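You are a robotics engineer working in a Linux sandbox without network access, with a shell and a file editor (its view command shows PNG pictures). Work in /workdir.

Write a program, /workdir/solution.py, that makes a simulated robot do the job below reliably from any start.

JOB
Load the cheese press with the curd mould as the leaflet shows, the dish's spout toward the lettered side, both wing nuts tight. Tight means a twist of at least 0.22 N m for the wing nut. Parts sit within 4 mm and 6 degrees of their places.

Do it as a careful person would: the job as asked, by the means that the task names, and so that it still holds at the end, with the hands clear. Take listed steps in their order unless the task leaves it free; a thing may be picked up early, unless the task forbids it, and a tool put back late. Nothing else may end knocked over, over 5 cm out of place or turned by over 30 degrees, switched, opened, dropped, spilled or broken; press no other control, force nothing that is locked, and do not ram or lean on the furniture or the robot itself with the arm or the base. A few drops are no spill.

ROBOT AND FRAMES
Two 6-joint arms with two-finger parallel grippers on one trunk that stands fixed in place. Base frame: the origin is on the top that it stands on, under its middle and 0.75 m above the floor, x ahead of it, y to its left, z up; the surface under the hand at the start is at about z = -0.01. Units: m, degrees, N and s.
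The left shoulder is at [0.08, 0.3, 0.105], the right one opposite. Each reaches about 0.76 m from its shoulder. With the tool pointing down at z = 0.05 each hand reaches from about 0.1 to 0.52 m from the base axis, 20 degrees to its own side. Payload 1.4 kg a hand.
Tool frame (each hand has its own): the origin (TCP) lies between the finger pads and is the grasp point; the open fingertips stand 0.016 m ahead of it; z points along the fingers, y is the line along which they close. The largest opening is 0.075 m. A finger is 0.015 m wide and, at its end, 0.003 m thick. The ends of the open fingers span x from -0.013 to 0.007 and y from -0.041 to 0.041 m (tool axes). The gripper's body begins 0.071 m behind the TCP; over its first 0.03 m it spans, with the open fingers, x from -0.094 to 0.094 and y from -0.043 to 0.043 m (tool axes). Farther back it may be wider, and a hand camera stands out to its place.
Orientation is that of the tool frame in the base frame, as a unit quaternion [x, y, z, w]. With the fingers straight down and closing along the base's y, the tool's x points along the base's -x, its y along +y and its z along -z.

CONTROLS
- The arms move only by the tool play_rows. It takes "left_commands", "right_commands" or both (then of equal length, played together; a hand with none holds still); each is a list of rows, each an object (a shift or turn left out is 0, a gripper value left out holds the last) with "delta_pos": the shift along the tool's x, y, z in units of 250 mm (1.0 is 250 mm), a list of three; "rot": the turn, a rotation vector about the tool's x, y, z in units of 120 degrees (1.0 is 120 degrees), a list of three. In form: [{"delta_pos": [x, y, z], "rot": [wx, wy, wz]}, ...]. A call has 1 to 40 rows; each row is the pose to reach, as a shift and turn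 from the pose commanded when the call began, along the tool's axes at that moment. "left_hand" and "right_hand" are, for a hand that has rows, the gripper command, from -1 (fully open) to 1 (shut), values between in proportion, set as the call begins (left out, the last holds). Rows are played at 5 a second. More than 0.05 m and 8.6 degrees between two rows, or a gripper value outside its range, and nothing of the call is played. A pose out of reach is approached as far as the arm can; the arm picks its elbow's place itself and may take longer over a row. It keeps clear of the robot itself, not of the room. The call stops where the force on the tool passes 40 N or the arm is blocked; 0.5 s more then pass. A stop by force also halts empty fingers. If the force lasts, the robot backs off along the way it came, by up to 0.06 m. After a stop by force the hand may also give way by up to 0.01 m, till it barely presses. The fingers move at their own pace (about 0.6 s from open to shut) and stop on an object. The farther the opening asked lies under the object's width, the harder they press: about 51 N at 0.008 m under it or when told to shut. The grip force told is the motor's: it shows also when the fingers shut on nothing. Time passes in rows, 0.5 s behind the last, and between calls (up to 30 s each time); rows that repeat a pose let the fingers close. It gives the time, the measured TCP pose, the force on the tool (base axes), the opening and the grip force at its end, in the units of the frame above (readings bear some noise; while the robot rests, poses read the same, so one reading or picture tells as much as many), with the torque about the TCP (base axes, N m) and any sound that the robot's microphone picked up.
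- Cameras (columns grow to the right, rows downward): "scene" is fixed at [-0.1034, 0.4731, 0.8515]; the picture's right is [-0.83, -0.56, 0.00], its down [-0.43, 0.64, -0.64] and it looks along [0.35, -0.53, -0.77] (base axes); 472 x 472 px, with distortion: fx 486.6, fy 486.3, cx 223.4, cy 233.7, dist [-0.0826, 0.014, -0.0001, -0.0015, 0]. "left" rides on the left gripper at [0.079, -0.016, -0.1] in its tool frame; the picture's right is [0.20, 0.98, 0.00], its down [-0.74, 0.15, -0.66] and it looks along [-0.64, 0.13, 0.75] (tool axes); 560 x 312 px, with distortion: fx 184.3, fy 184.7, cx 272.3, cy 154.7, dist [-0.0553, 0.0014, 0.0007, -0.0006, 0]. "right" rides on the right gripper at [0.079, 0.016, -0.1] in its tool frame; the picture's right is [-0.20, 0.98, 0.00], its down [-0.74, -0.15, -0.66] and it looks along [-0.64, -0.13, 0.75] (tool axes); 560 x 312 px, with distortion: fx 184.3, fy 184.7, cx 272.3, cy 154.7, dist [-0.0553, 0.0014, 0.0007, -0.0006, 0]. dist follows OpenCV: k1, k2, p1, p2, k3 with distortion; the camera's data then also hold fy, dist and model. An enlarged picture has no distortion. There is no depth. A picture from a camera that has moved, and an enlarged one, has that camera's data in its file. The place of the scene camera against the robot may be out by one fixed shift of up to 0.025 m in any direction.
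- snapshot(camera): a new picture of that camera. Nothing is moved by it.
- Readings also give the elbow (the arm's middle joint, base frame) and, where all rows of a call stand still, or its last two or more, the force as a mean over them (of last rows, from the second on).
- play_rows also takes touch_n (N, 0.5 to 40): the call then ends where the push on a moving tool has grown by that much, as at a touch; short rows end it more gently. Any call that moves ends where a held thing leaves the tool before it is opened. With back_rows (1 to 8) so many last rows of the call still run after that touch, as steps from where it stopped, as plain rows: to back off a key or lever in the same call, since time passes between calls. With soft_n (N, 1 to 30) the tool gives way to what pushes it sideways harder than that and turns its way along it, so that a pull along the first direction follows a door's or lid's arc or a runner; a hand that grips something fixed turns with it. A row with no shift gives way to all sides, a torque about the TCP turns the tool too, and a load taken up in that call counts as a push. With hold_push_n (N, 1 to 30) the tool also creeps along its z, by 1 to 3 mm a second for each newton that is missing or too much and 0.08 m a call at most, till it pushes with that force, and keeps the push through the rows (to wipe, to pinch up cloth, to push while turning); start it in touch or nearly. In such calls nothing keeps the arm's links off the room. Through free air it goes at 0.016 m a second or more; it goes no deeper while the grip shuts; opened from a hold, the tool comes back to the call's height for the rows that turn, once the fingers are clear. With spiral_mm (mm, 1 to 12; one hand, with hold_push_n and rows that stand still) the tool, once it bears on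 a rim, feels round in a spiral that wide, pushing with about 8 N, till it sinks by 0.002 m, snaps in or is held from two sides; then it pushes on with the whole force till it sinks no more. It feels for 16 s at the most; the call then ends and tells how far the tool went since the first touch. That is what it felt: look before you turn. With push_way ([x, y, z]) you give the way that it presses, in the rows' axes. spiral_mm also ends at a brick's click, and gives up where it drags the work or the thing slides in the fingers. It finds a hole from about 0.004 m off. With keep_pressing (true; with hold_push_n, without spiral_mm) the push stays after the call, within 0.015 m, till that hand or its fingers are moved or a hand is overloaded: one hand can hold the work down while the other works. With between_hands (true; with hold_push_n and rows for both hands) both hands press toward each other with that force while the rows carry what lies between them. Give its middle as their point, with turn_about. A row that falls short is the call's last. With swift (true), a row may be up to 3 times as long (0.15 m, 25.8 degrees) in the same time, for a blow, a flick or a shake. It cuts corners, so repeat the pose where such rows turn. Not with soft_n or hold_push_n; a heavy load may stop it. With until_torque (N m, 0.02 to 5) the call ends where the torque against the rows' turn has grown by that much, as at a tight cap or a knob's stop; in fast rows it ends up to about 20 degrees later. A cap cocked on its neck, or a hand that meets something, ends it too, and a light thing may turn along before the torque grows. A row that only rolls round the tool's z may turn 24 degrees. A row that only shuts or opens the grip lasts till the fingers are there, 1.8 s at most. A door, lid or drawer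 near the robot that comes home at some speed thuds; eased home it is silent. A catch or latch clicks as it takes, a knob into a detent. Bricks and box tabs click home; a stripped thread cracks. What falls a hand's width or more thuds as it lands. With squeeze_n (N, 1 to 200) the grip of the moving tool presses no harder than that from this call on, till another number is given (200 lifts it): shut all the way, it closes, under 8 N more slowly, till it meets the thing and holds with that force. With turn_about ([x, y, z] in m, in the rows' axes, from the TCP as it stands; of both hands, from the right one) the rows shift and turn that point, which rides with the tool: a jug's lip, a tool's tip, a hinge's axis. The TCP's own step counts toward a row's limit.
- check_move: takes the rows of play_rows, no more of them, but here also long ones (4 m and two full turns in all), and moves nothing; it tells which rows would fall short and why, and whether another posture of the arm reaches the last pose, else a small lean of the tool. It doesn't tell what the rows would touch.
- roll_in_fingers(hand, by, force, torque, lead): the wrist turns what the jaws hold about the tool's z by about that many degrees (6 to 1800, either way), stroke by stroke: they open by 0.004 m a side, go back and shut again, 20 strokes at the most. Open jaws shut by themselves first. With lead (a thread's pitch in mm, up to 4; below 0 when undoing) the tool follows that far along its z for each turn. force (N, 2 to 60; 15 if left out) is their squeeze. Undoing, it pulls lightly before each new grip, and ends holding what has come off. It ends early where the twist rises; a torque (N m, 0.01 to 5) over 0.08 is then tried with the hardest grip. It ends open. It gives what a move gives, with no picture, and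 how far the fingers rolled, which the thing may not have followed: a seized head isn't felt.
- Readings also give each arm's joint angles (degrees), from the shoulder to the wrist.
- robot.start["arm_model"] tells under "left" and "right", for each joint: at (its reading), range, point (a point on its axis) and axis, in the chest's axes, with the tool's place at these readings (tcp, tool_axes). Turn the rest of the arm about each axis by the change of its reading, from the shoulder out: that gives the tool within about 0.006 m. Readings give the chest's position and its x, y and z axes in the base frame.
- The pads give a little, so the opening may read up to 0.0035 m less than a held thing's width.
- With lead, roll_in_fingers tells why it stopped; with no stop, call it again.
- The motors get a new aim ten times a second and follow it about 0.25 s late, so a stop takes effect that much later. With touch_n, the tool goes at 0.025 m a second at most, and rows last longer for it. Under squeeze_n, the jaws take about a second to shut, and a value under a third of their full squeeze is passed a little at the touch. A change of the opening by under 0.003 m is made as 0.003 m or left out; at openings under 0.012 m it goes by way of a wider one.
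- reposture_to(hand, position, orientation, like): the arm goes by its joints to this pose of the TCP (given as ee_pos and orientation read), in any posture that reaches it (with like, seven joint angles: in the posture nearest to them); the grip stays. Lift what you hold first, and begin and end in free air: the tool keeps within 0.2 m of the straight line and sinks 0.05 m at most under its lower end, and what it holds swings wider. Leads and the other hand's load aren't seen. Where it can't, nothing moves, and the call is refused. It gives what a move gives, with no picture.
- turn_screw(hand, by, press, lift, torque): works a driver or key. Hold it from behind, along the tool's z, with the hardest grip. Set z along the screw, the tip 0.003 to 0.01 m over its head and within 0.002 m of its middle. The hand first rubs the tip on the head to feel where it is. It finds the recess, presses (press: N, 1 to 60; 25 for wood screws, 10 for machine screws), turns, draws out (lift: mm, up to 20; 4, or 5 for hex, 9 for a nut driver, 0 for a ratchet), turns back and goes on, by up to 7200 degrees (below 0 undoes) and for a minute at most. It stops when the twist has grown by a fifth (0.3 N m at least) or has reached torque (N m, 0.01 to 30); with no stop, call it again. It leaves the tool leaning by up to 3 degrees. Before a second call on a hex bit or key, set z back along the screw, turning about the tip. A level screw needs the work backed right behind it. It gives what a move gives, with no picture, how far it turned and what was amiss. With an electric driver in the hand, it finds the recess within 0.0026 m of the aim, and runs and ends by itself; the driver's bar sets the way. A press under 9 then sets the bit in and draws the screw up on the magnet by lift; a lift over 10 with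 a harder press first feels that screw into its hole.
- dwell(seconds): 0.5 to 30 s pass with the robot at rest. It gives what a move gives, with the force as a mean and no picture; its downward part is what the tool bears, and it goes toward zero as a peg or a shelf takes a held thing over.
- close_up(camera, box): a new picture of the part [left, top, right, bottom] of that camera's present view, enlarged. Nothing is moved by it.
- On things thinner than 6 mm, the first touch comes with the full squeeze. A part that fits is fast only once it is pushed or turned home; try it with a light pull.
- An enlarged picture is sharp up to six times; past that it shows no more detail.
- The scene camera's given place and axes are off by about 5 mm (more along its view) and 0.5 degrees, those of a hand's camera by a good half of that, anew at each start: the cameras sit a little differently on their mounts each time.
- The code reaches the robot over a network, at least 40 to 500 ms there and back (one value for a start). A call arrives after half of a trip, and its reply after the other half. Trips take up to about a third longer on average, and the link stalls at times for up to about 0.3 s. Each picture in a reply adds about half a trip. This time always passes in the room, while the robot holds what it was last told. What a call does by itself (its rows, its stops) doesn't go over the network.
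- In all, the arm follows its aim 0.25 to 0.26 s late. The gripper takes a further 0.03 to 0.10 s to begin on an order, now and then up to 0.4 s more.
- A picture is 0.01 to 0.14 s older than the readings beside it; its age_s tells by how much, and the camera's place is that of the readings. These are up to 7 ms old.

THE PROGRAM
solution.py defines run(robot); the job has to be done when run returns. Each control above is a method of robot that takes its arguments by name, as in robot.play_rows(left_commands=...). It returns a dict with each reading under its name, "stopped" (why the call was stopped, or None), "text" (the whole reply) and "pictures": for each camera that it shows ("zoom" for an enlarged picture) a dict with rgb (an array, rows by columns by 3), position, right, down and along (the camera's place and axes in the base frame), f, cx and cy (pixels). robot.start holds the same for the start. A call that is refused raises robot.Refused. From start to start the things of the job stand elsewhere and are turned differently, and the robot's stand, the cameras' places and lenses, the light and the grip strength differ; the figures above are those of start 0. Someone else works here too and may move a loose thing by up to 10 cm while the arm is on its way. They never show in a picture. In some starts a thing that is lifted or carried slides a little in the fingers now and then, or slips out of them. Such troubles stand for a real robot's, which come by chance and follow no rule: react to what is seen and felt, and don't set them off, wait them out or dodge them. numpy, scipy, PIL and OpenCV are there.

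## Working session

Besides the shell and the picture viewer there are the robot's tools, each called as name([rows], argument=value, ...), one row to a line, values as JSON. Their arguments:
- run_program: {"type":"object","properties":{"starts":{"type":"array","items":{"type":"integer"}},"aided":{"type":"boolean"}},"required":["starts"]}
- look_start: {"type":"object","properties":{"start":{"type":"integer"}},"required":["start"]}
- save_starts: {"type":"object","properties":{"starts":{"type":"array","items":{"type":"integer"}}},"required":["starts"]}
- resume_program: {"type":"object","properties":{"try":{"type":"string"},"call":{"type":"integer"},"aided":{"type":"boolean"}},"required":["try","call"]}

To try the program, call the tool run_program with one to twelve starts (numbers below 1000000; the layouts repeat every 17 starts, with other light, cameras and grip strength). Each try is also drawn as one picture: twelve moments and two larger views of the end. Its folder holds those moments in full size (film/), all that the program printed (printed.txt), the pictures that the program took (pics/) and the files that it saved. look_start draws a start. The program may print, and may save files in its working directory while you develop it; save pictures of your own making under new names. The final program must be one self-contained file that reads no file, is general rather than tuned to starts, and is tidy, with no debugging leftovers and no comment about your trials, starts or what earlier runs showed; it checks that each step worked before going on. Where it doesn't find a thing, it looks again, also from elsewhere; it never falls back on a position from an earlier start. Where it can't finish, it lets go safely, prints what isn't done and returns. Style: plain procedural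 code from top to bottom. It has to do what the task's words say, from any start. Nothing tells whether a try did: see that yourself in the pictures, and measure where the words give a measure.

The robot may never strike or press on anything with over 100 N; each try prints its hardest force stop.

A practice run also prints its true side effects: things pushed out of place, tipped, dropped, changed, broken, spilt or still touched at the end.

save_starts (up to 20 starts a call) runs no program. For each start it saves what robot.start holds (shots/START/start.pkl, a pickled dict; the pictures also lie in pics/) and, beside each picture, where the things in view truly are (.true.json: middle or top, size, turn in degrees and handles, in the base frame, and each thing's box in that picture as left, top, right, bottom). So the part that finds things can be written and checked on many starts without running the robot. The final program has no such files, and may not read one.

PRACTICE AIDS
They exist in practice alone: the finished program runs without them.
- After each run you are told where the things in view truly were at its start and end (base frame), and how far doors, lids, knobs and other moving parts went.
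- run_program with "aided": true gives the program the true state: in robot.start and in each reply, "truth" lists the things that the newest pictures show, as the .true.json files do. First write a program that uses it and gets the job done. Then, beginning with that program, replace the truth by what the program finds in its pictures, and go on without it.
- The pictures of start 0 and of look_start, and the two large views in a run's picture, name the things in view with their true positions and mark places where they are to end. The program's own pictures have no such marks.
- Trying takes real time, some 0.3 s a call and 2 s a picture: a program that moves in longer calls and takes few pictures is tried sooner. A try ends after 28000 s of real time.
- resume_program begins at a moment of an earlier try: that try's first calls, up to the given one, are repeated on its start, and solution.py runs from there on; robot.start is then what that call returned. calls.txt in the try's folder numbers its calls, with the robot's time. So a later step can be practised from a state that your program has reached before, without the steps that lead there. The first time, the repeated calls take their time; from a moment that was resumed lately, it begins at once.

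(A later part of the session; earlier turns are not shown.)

View /tmp/a.png

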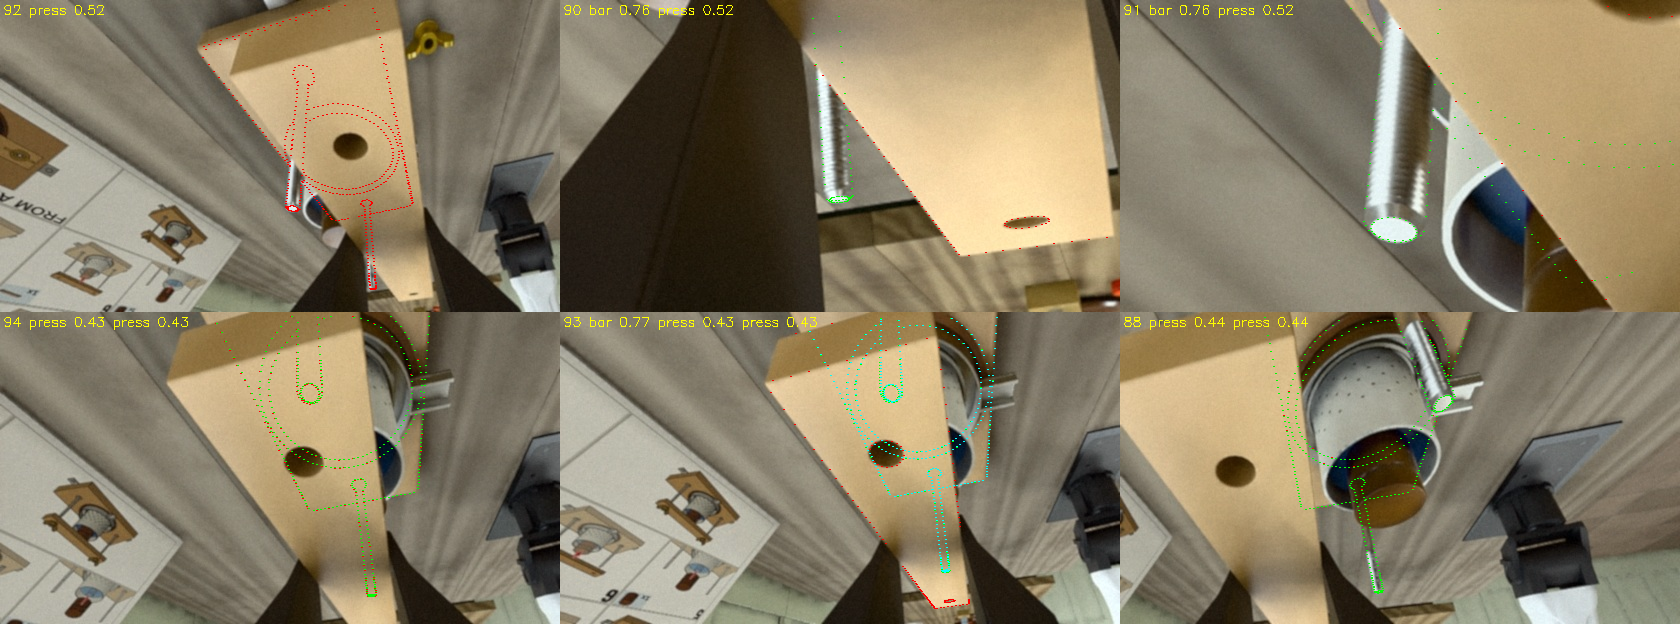

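```bash
cd /workdir && wc -l src/*.py && cat src/a_geometry.py src/b_shapes.py src/d_kinematics.py src/e_space.py
```

```text
   88 src/a_geometry.py
  156 src/b_shapes.py
  226 src/c_vision.py
  115 src/d_kinematics.py
  193 src/e_space.py
  168 src/f_robot.py
  195 src/g_looking.py
  145 src/h_finding.py
  110 src/i_choosing.py
  337 src/j_handling.py
  173 src/k_screwing.py
    7 src/z_run.py
 1913 total
"""Loads the cheese press: dish, mould, follower, block, bar and two wing nuts.

Every part has a small model of its edges. The scene camera finds the parts on
the table; the hand cameras fit the models again from close by, so that each
grip and each placing is steered by what the hand itself sees.
"""
import cv2
import numpy as np
from scipy.spatial import ConvexHull
from scipy.spatial.transform import Rotation

# ---------------------------------------------------------------- frames

UP = np.array([0.0, 0.0, 1.0])
DOWN = np.diag([-1.0, 1.0, -1.0, 1.0])


def shift(x=0.0, y=0.0, z=0.0):
    T = np.eye(4)
    T[:3, 3] = x, y, z
    return T


def turn(x=0.0, y=0.0, z=0.0):
    """The frame turned by a rotation vector in degrees."""
    T = np.eye(4)
    T[:3, :3] = cv2.Rodrigues(np.radians([x, y, z]))[0]
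    return T


def turns(axis, degrees):
    """A frame for each of the angles, turned about the x, y or z axis (0, 1 or 2)."""
    a = np.radians(degrees)
    T = np.tile(np.eye(4), np.shape(a) + (1, 1))
    i, j = (axis + 1) % 3, (axis + 2) % 3
    T[..., i, i] = T[..., j, j] = np.cos(a)
    T[..., i, j], T[..., j, i] = -np.sin(a), np.sin(a)
    return T


def inv(T):
    U = np.eye(4)
    U[:3, :3] = T[:3, :3].T
    U[:3, 3] = -T[:3, :3].T @ T[:3, 3]
    return U


def carry(T, points):
    return np.asarray(points) @ T[:3, :3].T + T[:3, 3]


def rotvec(T):
    return Rotation.from_matrix(T[:3, :3]).as_rotvec(degrees=True)


def yaw_of(T):
    return np.degrees(np.arctan2(T[1, 0] - T[0, 1], T[0, 0] + T[1, 1]))


def tilt_of(T):
    return np.degrees(np.arccos(np.clip(T[2, 2], -1, 1)))


def upright(T, z=None):
    """The frame T stood level, at height z if given."""
    return shift(T[0, 3], T[1, 3], T[2, 3] if z is None else z) @ turn(z=yaw_of(T))


def nudged(T, step):
    """T moved about its own origin by a shift (m) and a turn (degrees) in the outer axes."""
    U = turn(*step[3:]) @ T
    U[:3, 3] = T[:3, 3] + step[:3]
    return U


def gap(A, B):
    """The step for nudged() that takes A to B."""
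    return np.r_[B[:3, 3] - A[:3, 3], rotvec(B @ inv(A))]


def wrap(angle):
    return (angle + 180) % 360 - 180


def unit(v):
    return v / np.maximum(np.linalg.norm(v, axis=-1, keepdims=True), 1e-12)


# ---------------------------------------------------------------- shapes
# A part's frame lies in the middle of its foot, z up. An edge is a set of rows
# (point, tangent, outward direction, radius, facing, light):
#   radius  above 0 for the axis of a round body whose two contours are meant
#   facing  1 or -1 if it shows only where its outward side faces the eye or faces away
#   light   1 or -1 if the outer or the inner side is known to be the lighter one

BASE_TOP, ROD_TOP, ROD_Y = 0.030, 0.170, 0.095


def ring(r, z, facing=0, light=0, y=0.0, n=None):
    a = np.linspace(0, 2 * np.pi, n or max(16, int(r * 1300)), endpoint=False)
    c, s, o = np.cos(a), np.sin(a), np.zeros(len(a))
    return np.c_[r * c, y + r * s, o + z, -s, c, o, c, s, o, o, o + facing, o + light]


def line(p, q, out, facing=0, light=0, radius=0.0, pitch=0.005):
    p, q = np.array(p, float), np.array(q, float)
    n = max(3, int(np.linalg.norm(q - p) / pitch))
    points = p + np.outer((np.arange(n) + 0.5) / n, q - p)
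    return np.c_[points, np.tile(np.r_[unit(q - p), out, radius, facing, light], (n, 1))]


def tube(p, q, radius, light=0, pitch=0.005):
    return np.vstack([line(p, q, (0, 0, 0), 0, light, s * radius, pitch) for s in (1, -1)])


def oblong(a, b, z, edge, **how):
    """The four sides of a level rectangle with half sides a and b, made by edge()."""
    sides = [((s * a, -b, z), (s * a, b, z), (s, 0, 0)) for s in (1, -1)]
    sides += [((-a, s * b, z), (a, s * b, z), (0, s, 0)) for s in (1, -1)]
    return np.vstack([edge(*(side if edge is line else side[:2]), **how) for side in sides])


def corners(xs, ys, zs):
    return np.array([(x, y, z) for x in xs for y in ys for z in zs], float)


def shape(edges, cans=(), lumps=()):
    """cans are upright tubes (x, y, inner r, outer r, foot, top), lumps convex sets of points."""
    return dict(edges=np.vstack(edges) if len(edges) else np.zeros((0, 12)), cans=list(cans),
                lumps=[np.unique(ConvexHull(p).equations.round(6), axis=0) for p in lumps])


def wing_edges():
    edges = []
    for s in (1, -1):
        for (r0, z0), (r1, z1) in zip(WING, WING[1:]):
            out = unit(np.array([s * (z1 - z0), 0, r0 - r1]))
            edges += [line((s * r0, y, z0), (s * r1, y, z1), out, pitch=0.002) for y in (0.0018, -0.0018)]
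    return edges


def rod_end(y):
    return np.vstack([tube((0, y, 0.15), (0, y, 0.168), 0.004, pitch=0.002), ring(0.003, ROD_TOP, light=-1, y=y, n=24),
                      ring(0.004, ROD_TOP - 0.001, -1, y=y, n=24)])


def board_edges():
    corner = carry(BOARD, [(0, -0.21, 0), (0, -0.21, 0.297), (0, 0.21, 0.297), (0, 0.21, 0)])
    return [line(p, q, unit(p + q - 2 * corner.mean(0)), pitch=0.008) for p, q in zip(corner, np.roll(corner, 1, 0))]


RODS = (ROD_Y, -ROD_Y)
WING = np.array([(8, 4), (13.8, 4), (21.2, 13), (21.1, 16.5), (19.3, 21.7), (17.3, 23.3), (12.6, 22.8), (8, 13.4)]) / 1000
BOARD = shift(z=0.008) @ turn(y=30.5)
SPOUT = [line((0.060, s * y, 0.020), (0.088, s * y, 0.020), (0, s, 0), light=k, pitch=0.002)
         for s in (1, -1) for y, k in ((0.011, -1), (0.009, 1))]
SHAPES = dict(
    leaflet=shape(board_edges(), [], [carry(BOARD, corners((0.001, 0.01), (-0.21, 0.21), (0, 0.297)))]),
    press=shape(
        [oblong(0.067, 0.127, 0.027, tube, radius=0.003),
         oblong(0.069, 0.129, 0.029, line, facing=1, light=-1, pitch=0.012),
         ring(0.066, 0.034, -1), ring(0.0592, 0.034, 1), ring(0.0592, 0.030, -1, -1), ring(0.066, 0.030, 1, 1)]
        + [ring(0.0085, 0.032, y=y) for y in RODS]
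        + [tube((0, y, 0.04), (0, y, 0.15), 0.004) for y in RODS] + [rod_end(y) for y in RODS],
        [(0, y, 0, 0.0038, 0.03, 0.1688) for y in RODS],
        [corners((-0.068, 0.068), (-0.128, 0.128), (0, 0.0285))]),
    dish=shape(
        [ring(0.058, 0.020, light=-1), ring(0.0562, 0.020, light=1), ring(0.0445, 0.0025, -1, -1),
         ring(0.045, 0.007, -1, 1), ring(0.058, 0.0025, 1)] + SPOUT,
        [(0, 0, 0.0565, 0.0578, 0, 0.0197), (0, 0, 0, 0.0578, 0, 0.002)],
        [corners((0.058, 0.088), (-0.0105, 0.0105), (0.011, 0.019))]),
    mould=shape(
        [ring(0.0425, 0.080, light=-1), ring(0.040, 0.080, light=1), ring(0.0425, 0.001, 1),
         tube((0, 0, 0.004), (0, 0, 0.078), 0.0425)],
        [(0, 0, 0.0403, 0.0422, 0, 0.0797), (0, 0, 0, 0.0422, 0, 0.052)]),
    follower=shape(
        [ring(0.038, 0.008, light=0), ring(0.038, 0.0015, 1), ring(0.009, 0.028, light=-1),
         ring(0.011, 0.008, 1, 1), tube((0, 0, 0.010), (0, 0, 0.026), 0.011, 1, 0.003)],
        [(0, 0, 0, 0.0377, 0, 0.0077), (0, 0, 0, 0.0107, 0, 0.026)]),
    block=shape(
        [ring(0.0237, 0.050, n=60), ring(0.024, 0.0005, 1, n=60), tube((0, 0, 0.002), (0, 0, 0.048), 0.024, pitch=0.003)],
        [(0, 0, 0, 0.0235, 0, 0.0495)]),
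    bar=shape(
        [oblong(0.019, 0.120, 0.018, line, light=0, pitch=0.004), oblong(0.019, 0.120, 0.0, line, facing=1, pitch=0.008)]
        + [ring(0.005, 0.018, light=1, y=y, n=20) for y in RODS],
        [], [corners((-0.0187, 0.0187), (-0.1197, 0.1197), (0, 0.0177))]),
    nut=shape(
        [ring(0.0042, 0.013, light=1, n=24), ring(0.0078, 0.013, light=-1, n=24), ring(0.012, 0.002, -1, n=32),
         ring(0.012, 0.0, 1, n=32)] + wing_edges(),
        [(0, 0, 0, 0.0076, 0, 0.0127), (0, 0, 0, 0.0117, 0, 0.0017)],
        [np.array([(s * r, y, z) for y in (-0.0016, 0.0016) for r, z in 0.97 * WING + 0.0004]) for s in (1, -1)]))


def joined(bodies):
    """Upright bodies, each at its pose, as one."""
    whole = shape([])
    for body, T in bodies:
        e, R = body['edges'], T[:3, :3].T
        whole['edges'] = np.vstack([whole['edges'], np.c_[carry(T, e[:, :3]), e[:, 3:6] @ R, e[:, 6:9] @ R, e[:, 9:]]])
        whole['cans'] += [(*carry(T, (x, y, 0))[:2], inner, outer, foot + T[2, 3], top + T[2, 3])
                          for x, y, inner, outer, foot, top in body['cans']]
        whole['lumps'] += [planes @ inv(T) for planes in body['lumps']]
    return whole


def outline(body, eye):
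    """Points, tangents, outward directions and light sides of the edges as seen from eye."""
    e = body['edges']
    P, along, out = e[:, :3].copy(), e[:, 3:6], e[:, 6:9].copy()
    k = e[:, 9] != 0
    sight = eye - P[k]
    sight -= along[k] * np.sum(sight * along[k], 1, keepdims=True)
    lean = np.minimum(np.abs(e[k, 9:10]) / np.linalg.norm(sight, axis=1, keepdims=True), 0.99)
    out[k] = np.sign(e[k, 9:10]) * np.cross(along[k], unit(sight)) * np.sqrt(1 - lean ** 2) + unit(sight) * lean
    P[k] += np.abs(e[k, 9:10]) * out[k]
    shown = e[:, 10] * np.sum(out * (eye - P), 1) >= 0
    shown &= ~hidden(body, eye, P)
    return P[shown], along[shown], out[shown], e[shown, 11]


def hidden(body, eye, P):
    """Which of the points P the body hides from eye (all in the body's frame)."""
    ray = eye - P
    ray = np.where(np.abs(ray) < 1e-9, 1e-9, ray)
    result = np.zeros(len(P), bool)
    for x, y, inner, outer, foot, top in body['cans']:
        slab = np.sort([(foot - P[:, 2]) / ray[:, 2], (top - P[:, 2]) / ray[:, 2]], axis=0)
        off = P[:, :2] - (x, y)
        a = np.sum(ray[:, :2] ** 2, 1)
        mid = -np.sum(off * ray[:, :2], 1) / a
        miss = np.sum(off ** 2, 1) / a - mid ** 2
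        wide, narrow = (np.sqrt(np.maximum(r * r / a - miss, 0)) for r in (outer, inner))
        first = np.maximum(np.maximum(slab[0], mid - wide), 0)
        last = np.minimum(np.minimum(slab[1], mid + wide), 1)
        result |= (first < last) & ((first < mid - narrow) | (last > mid + narrow))
    for planes in body['lumps']:
        rate = ray @ planes[:, :3].T
        cut = -(P @ planes[:, :3].T + planes[:, 3]) / np.where(np.abs(rate) < 1e-12, 1e-12, rate)
        first = np.maximum(np.where(rate < 0, cut, 0).max(1), 0)
        last = np.minimum(np.where(rate >= 0, cut, 1).min(1), 1)
        result |= first < last
    return result


# ---------------------------------------------------------------- the arms' reach
# The world's frame is the scene camera's, with the table at z = 0. ERRORS holds
# what is known of the robot's place in it, and for each arm of the shift and the
# joint offsets in its readings; every fit in a hand camera's picture improves it.

HANDS = ('left', 'right')
ARMS = {}
ERRORS = {}


def other_than(hand):
    return HANDS[1 - HANDS.index(hand)]


def learn_arms(start):
    """Takes the link lengths and joint ranges from the robot's own model."""
    of_arm = [0.005, 0.005, 0.003, 0.8, 0.7, 1.3, 2.6, 1.7, 2.5]
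    causes = np.diag(np.r_[0.014, 0.014, 0.004, of_arm, of_arm])
    for hand, side, first in zip(HANDS, (1, -1), (3, 12)):
        model = start['arm_model'][hand]
        point = np.array(model['point']) + start['chest position']
        tcp = np.array(model['tcp']) + start['chest position']
        axes, bend_axis = np.array(model['tool_axes']), np.array(model['axis'][5])
        wrist = point[5] + bend_axis * ((point[6] - point[5]) @ bend_axis)
        fore = point[4] - point[3]
        ARMS[hand] = dict(
            foot=point[0, :2], shoulder=(np.linalg.norm(point[1, :2] - point[0, :2]), point[1, 2]),
            upper=np.linalg.norm(point[3] - point[1]), fore=np.linalg.norm(fore),
            crank=np.degrees(np.arctan2(np.hypot(*fore[:2]), fore[2])) - model['at'][1] - model['at'][3],
            link=np.linalg.norm(wrist - point[4]), wrist=axes @ (wrist - tcp),
            range=np.array(model['range'])[[0, 1, 3, 4, 5, 6]].T, side=side,
            shift=slice(first, first + 3), offsets=slice(first + 3, first + 9))
        # Straight ahead of the shoulder, the readings place the fingertips well in spite of the offsets.
        arm, ahead = ARMS[hand], joints(hand, shift(0.38, 0.3 * side, 0.1) @ DOWN)
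        levers = links(hand, ahead + np.eye(6))[1][:, :3, 3] - links(hand, ahead)[1][:3, 3]
        causes[arm['shift']] -= levers.T @ causes[arm['offsets']]
    ERRORS.update(mean=np.r_[0, 0, 0.005, np.zeros(18)], cov=causes @ causes.T)


def links(hand, q):
    """The places of shoulder, elbow and both wrist joints, and the tool's pose, in the robot's frame."""
    arm = ARMS[hand]
    side, q = arm['side'], np.asarray(q, float)
    swing = np.radians(-side * q[..., :1])
    out = np.concatenate([np.cos(swing), np.sin(swing), 0 * swing], -1)
    places = [np.r_[arm['foot'], arm['shoulder'][1]] + arm['shoulder'][0] * out]
    slopes = np.cumsum(q[..., 1:4], -1) + (0, arm['crank'], 0)
    for k, length in enumerate((arm['upper'], arm['fore'], arm['link'])):
        slope = np.radians(slopes[..., k:k + 1])
        places.append(places[-1] + length * (out * np.sin(slope) + UP * np.cos(slope)))
    T = turns(2, -side * q[..., 0]) @ turns(1, slopes[..., 2]) @ turns(0, side * (90 - q[..., 4])) @ turns(2, -side * q[..., 5])
    T[..., :3, 3] = places[-1] - T[..., :3, :3] @ arm['wrist']
    return np.stack(places, -2), T


def joints(hand, T):
    """The joint angles for tool poses T in the robot's frame."""
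    arm = ARMS[hand]
    W = T[..., :3, :3] @ arm['wrist'] + T[..., :3, 3]
    away = W[..., :2] - arm['foot']
    radius = np.linalg.norm(away, axis=-1)
    out = np.concatenate([away / radius[..., None], 0 * W[..., :1]], -1)
    across = np.cross(UP, out)
    x, y, z = (T[..., :3, k] for k in range(3))
    pitch = np.arctan2(np.sum(z * out, -1), z[..., 2]) % (2 * np.pi)
    bend = np.arcsin(np.clip(np.sum(z * across, -1), -1, 1))
    roll = np.arctan2(np.sum(x * across, -1), np.sum(y * across, -1))
    r = radius - arm['link'] * np.sin(pitch) - arm['shoulder'][0]
    h = W[..., 2] - arm['link'] * np.cos(pitch) - arm['shoulder'][1]
    a, b = arm['upper'], arm['fore']
    stretch = (r * r + h * h - a * a - b * b) / (2 * a * b)
    elbow = np.arccos(np.clip(stretch, -1, 1))
    lift = np.arctan2(r, h) - np.arctan2(b * np.sin(elbow), a + b * np.cos(elbow))
    side, crank = arm['side'], np.radians(arm['crank'])
    return np.degrees(np.stack([-side * np.arctan2(out[..., 1], out[..., 0]), lift, elbow - crank,
                                pitch - lift - elbow + crank, np.pi / 2 + side * bend, -side * roll], -1))


def stand(hand=None, errors=None):
    """The robot's frame in the world, or that of an arm's readings."""
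    errors = ERRORS['mean'] if errors is None else errors
    return shift(*errors[:3] + (errors[ARMS[hand]['shift']] if hand else 0))


def tool(hand, q=None, errors=None):
    """Where the tool truly is in the world at the joint readings q (the present ones if left out)."""
    errors = ERRORS['mean'] if errors is None else errors
    q = ARMS[hand]['q'] if q is None else q
    return stand(hand, errors) @ links(hand, q + errors[ARMS[hand]['offsets']])[1]


def angles(hand, T):
    """The joint readings at which the tool is at the world poses T."""
    return joints(hand, inv(stand(hand)) @ T) - ERRORS['mean'][ARMS[hand]['offsets']]


def spare(hand, q):
    """By how many degrees the joints stay within their ranges, and short of a stretched elbow."""
    low, high = ARMS[hand]['range']
    return np.minimum(q - low - (0, 0, 18, 0, 0, 0), high - q).min(-1)


def bearing(hand, p):
    away = np.asarray(p)[..., :2] - ARMS[hand]['foot'] - ERRORS['mean'][:2]
    return np.degrees(np.arctan2(away[..., 1], away[..., 0]))


def leaned(hand, T, about=None, room=3.0):
    """The joint readings for T, tipped outward about a point as far as the wrist needs to reach it."""
    about = T[:3, 3] if about is None else about
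    way = turn(z=bearing(hand, carry(T, ARMS[hand]['wrist'])))
    q = angles(hand, shift(*about) @ way @ turns(1, -np.arange(0, 60.1, 0.5)) @ inv(way) @ shift(*-about) @ T)
    return q[np.argmax(np.minimum(spare(hand, q * (0, 1, 1, 1, 1, 0)), room))]


# ---------------------------------------------------------------- room to move
# A solid is a frame and an upright prism in it: the half sides a and b of its
# plan, the radius by which that is rounded outward, and its height.

THINGS = {}
BULK = dict(
    press=[(shift(), 0.07, 0.13, 0, 0.034), (shift(), 0.012, 0.155, 0, 0.008)]
    + [(shift(y=y), 0, 0, 0.004, ROD_TOP) for y in RODS],
    dish=[(shift(), 0, 0, 0.058, 0.02), (shift(0.073, 0, 0.011), 0.015, 0.011, 0, 0.009)],
    mould=[(shift(), 0, 0, 0.0425, 0.08)],
    follower=[(shift(), 0, 0, 0.038, 0.008), (shift(), 0, 0, 0.011, 0.028)],
    block=[(shift(), 0, 0, 0.024, 0.05)],
    bar=[(shift(), 0.019, 0.12, 0, 0.018)],
    nut=[(shift(), 0, 0, 0.012, 0.013), (shift(z=0.003), 0.0195, 0, 0.002, 0.0205)],
    leaflet=[(BOARD @ shift(0.03), 0.035, 0.215, 0, 0.3), (shift(0.095), 0.1, 0.215, 0, 0.01)])
PARTS = ('dish', 'mould', 'follower', 'block', 'bar', 'first nut', 'second nut')
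PLACED = []


def kind_of(name):
    return name.split()[-1]


def pose_of(name):
    return next((tool(hand) @ arm['hold'] for hand, arm in ARMS.items() if arm['load'] == name), THINGS[name])


def height_of(name):
    return max(frame[2, 3] + height for frame, *_, height in BULK[kind_of(name)])


def beam(p, q, radius):
    """A round solid from p to q."""
    z = unit(np.subtract(q, p))
    x = unit(np.cross(z, (0.1, 1.0, 0.01)))
    T = shift(*p)
    T[:3, :3] = np.c_[x, np.cross(z, x), z]
    return T, 0, 0, radius, np.linalg.norm(np.subtract(q, p))


def arm_beams(hand, q=None):
    q = ARMS[hand]['q'] if q is None else q
    places = carry(stand(hand), links(hand, q + ERRORS['mean'][ARMS[hand]['offsets']])[0])
    ends = carry(tool(hand, q), [(-0.044, 0, -0.2), (-0.044, 0, -0.09), (-0.02, 0, -0.03), (-0.09, 0, -0.078),
                                 (0.005, 0, -0.078), (0.1, 0, -0.11)])
    return [beam(places[0], places[1], 0.045), beam(places[1] + 0.02 * UP, places[2], 0.05),
            beam(places[2], places[3], 0.045), beam(ends[0], ends[1], 0.04), beam(ends[1], ends[2], 0.05),
            beam(ends[3], ends[4], 0.045), beam(ends[1], ends[5], 0.015)]


def fixtures(more=0.0):
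    """The camera's pole and the arms' feet, their upright parts thicker by more."""
    here = stand()
    found = [(here @ shift(z=-0.01), 0, 0, 0.058, 0.055), beam(*carry(here, [(0, 0, 0), (-0.01, 0, 0.12)]), 0.04),
             beam(*carry(here, [(0, 0, 0.05), (-0.1, 0, 0.6)]), 0.035 + more)]
    for hand in HANDS:
        foot = here @ shift(*ARMS[hand]['foot'], -0.01)
        found += [(foot, 0.037, 0.1, 0, 0.028), (foot, 0, 0, 0.048 + more, 0.15)]
    return found


def solids(hand=None, skip=()):
    """Everything that the hand must keep clear of, but for the things in skip."""
    found = fixtures(0.01) + [beam for other in HANDS if hand not in (None, other) for beam in arm_beams(other)]
    if 'table' not in skip:
        found.append((shift(z=-0.1), 2, 2, 0, 0.1))
    for name, T in THINGS.items():
        if name not in skip:
            found += [(T @ frame, *sizes) for frame, *sizes in BULK[kind_of(name)]]
    return found


def distance(P, obstacles):
    """How far each of the points lies outside the solids."""
    result = np.full(P.shape[:-1], 1.0, np.float32)
    P = P.astype(np.float32)
    for T, a, b, radius, height in obstacles:
        U = inv(T).astype(np.float32)
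        x, y, z = (P @ U[k, :3] + U[k, 3] for k in range(3))
        x, y = np.abs(x) - a, np.abs(y) - b
        side = np.hypot(np.maximum(x, 0), np.maximum(y, 0)) + np.minimum(np.maximum(x, y), 0) - radius
        end = np.maximum(-z, z - height)
        result = np.minimum(result, np.hypot(np.maximum(side, 0), np.maximum(end, 0)) + np.minimum(np.maximum(side, end), 0))
    return result


def finger_balls(opening):
    half = [(0.0005, 0.0015, 0.012, 0.004), (0.002, 0.002, 0.002, 0.005), (-0.009, 0.001, 0.001, 0.005),
            (0.001, 0.003, -0.013, 0.007), (-0.02, 0.002, -0.014, 0.006), (-0.002, 0.006, -0.031, 0.01),
            (-0.033, 0.003, -0.031, 0.008), (-0.006, 0.011, -0.052, 0.014), (-0.05, 0.003, -0.049, 0.01),
            (-0.075, 0.003, -0.058, 0.01)]
    return np.array([(x, s * (opening / 2 + y), z, r) for x, y, z, r in half for s in (1, -1)])


def body_balls(hand):
    eye = ARMS[hand]['mount'][:3, 3]
    return np.array([(x, y, -0.077, 0.014) for x in np.linspace(-0.082, -0.005, 5) for y in (-0.031, -0.01, 0.01, 0.031)]
                    + [(-0.045, 0, z, 0.033) for z in (-0.11, -0.14, -0.17)]
                    + [(x, eye[1] * (x + 0.02) / 0.1, -0.113, 0.012) for x in (-0.005, 0.015, 0.035, 0.055, 0.072)]
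                    + [(0.088, eye[1], -0.11, 0.02)])


def skin(kind, T):
    """Points, as balls without a radius, all over a part at pose T."""
    points = []
    for frame, a, b, radius, height in BULK[kind]:
        plan = np.array([(u, v) for u in np.linspace(-a - radius, a + radius, int((a + radius) / 0.011) + 2)
                         for v in np.linspace(-b - radius, b + radius, int((b + radius) / 0.011) + 2)])
        core = np.clip(plan, (-a, -b), (a, b))
        plan = core + unit(plan - core) * np.minimum(np.linalg.norm(plan - core, axis=1, keepdims=True), radius)
        points += [carry(frame, np.c_[plan, np.full(len(plan), z)]) for z in np.linspace(0, height, int(height / 0.04) + 2)]
    points = carry(T, np.vstack(points))
    return np.c_[points, np.zeros(len(points))]


def ball_room(T, balls, obstacles):
    """For each tool pose T, the least room that the balls riding on it leave."""
    P = balls[:, :3] @ np.swapaxes(T[..., :3, :3], -1, -2) + T[..., None, :3, 3]
    return (distance(P, obstacles) - balls[:, 3]).min(-1)


def arm_room(hand, q, obstacles):
    """For each row of joint readings, the least room around the gripper's body and the arm's links."""
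    places = carry(stand(hand), links(hand, q + ERRORS['mean'][ARMS[hand]['offsets']])[0])
    shoulder, elbow, wrist, bend = (places[..., k:k + 1, :] for k in range(4))
    T, balls = tool(hand, q), body_balls(hand)
    motor = bend + 0.06 * unit(np.cross(T[..., None, :3, 2], np.cross(bend - wrist, wrist - elbow)))
    on_links = np.concatenate([elbow + (wrist - elbow) * np.linspace(0, 1, 6)[:, None], bend, motor], -2)
    P = balls[:, :3] @ np.swapaxes(T[..., :3, :3], -1, -2) + T[..., None, :3, 3]
    upper = elbow - shoulder
    nearest = shoulder + upper * np.clip(np.sum((P - shoulder) * upper, -1) / ARMS[hand]['upper'] ** 2, 0, 1)[..., None]
    own = np.linalg.norm(P - nearest, axis=-1) - balls[:, 3] - 0.052
    return np.min([ball_room(T, balls, obstacles), own.min(-1), distance(on_links, obstacles).min(-1) - 0.038], 0)


def paced(hand, path, pace):
    """The path of joint angles with steps put in, so that none is longer than pace times a plain row."""
    rows = [path[0]]
    for a, b in zip(path, path[1:]):
        T = links(hand, np.linspace(a, b, 5))[1]
        shifts = np.linalg.norm(np.diff(T[:, :3, 3], axis=0), axis=1)
        turned = np.degrees(np.linalg.norm(np.diff(T[:, :3, :3], axis=0), axis=(1, 2))) / np.sqrt(2)
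        count = 4 * max(shifts.max() / 0.03, turned.max() / 5.4, np.abs(b - a).max() / 32) / pace
        rows += list(np.linspace(a, b, max(1, int(np.ceil(count))) + 1)[1:])
    return np.array(rows)


def ways_to(hand, goal):
    """Some paths to the joint readings goal: straight, over the top at several heights, and bowed in or out."""
    def displaced(q, height, outward=0.0):
        T = tool(hand, q)
        way = turn(z=bearing(hand, T[:3, 3]))[:3, 0]
        return leaned(hand, shift(*(outward * way + max(height - T[2, 3], 0) * UP)) @ T)

    start = ARMS[hand]['q']
    ways, up, down = [[start, goal]], [start], [goal]
    for height in np.arange(min(tool(hand, q)[2, 3] for q in (start, goal)) + 0.025, 0.36, 0.025):
        up = up + [displaced(start, height)] * int(height > tool(hand, start)[2, 3])
        down = [displaced(goal, height)] * int(height > tool(hand, goal)[2, 3]) + down
        ways += [up + [goal], [start] + down, up + down]
        for outward in (-0.14, -0.07, 0.07):
            bow = [displaced(up[-1] + (down[0] - up[-1]) * share, height, outward) for share in (0.2, 0.8)]
            ways += [up + bow + down, [start] + bow + [goal], up + bow + [goal], [start] + bow + down]
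    return [paced(hand, np.array(way), 0.6) for way in ways if spare(hand, np.array(way)[1:-1]).min(initial=9) > 2]


def route(hand, goal, margin=0.028):
    """The shortest way to the joint readings goal that keeps clear of everything, or None."""
    arm = ARMS[hand]
    balls, obstacles = finger_balls(arm['opening']), solids(hand, [arm['load']])
    if arm['load']:
        balls = np.vstack([balls, skin(kind_of(arm['load']), arm['hold'])])
    # A loose part may have been put anywhere since it was seen, so the way keeps above them all if it can.
    clutter = [(shift(), 2, 2, 0, max([0] + [height_of(name) for name in PARTS if name not in PLACED + [arm['load']]]))]

    def need(room, slope, most):
        return np.minimum(np.minimum(room[0] + slope, room[-1] + slope[-1] - slope) - 0.002, most)

    best, least = None, 0.5
    for way in sorted(ways_to(hand, goal), key=len):
        T = tool(hand, way)
        room = np.minimum(ball_room(T, balls, obstacles), arm_room(hand, way, obstacles))
        wanted = need(room, 0.002 * np.arange(len(way)), margin)
        height = ball_room(T, balls, clutter)
        gone = np.r_[0, np.cumsum(np.linalg.norm(np.diff(T[:, :2, 3], axis=0), axis=1))]
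        short = max(np.max((wanted - room) / np.maximum(wanted, 0.005)), np.max(need(height, 0.6 * gone, 0.015) - height) / 0.2)
        if short < least:
            best, least = way[1:], short
        if short < 0.02:
            break
    return best
```

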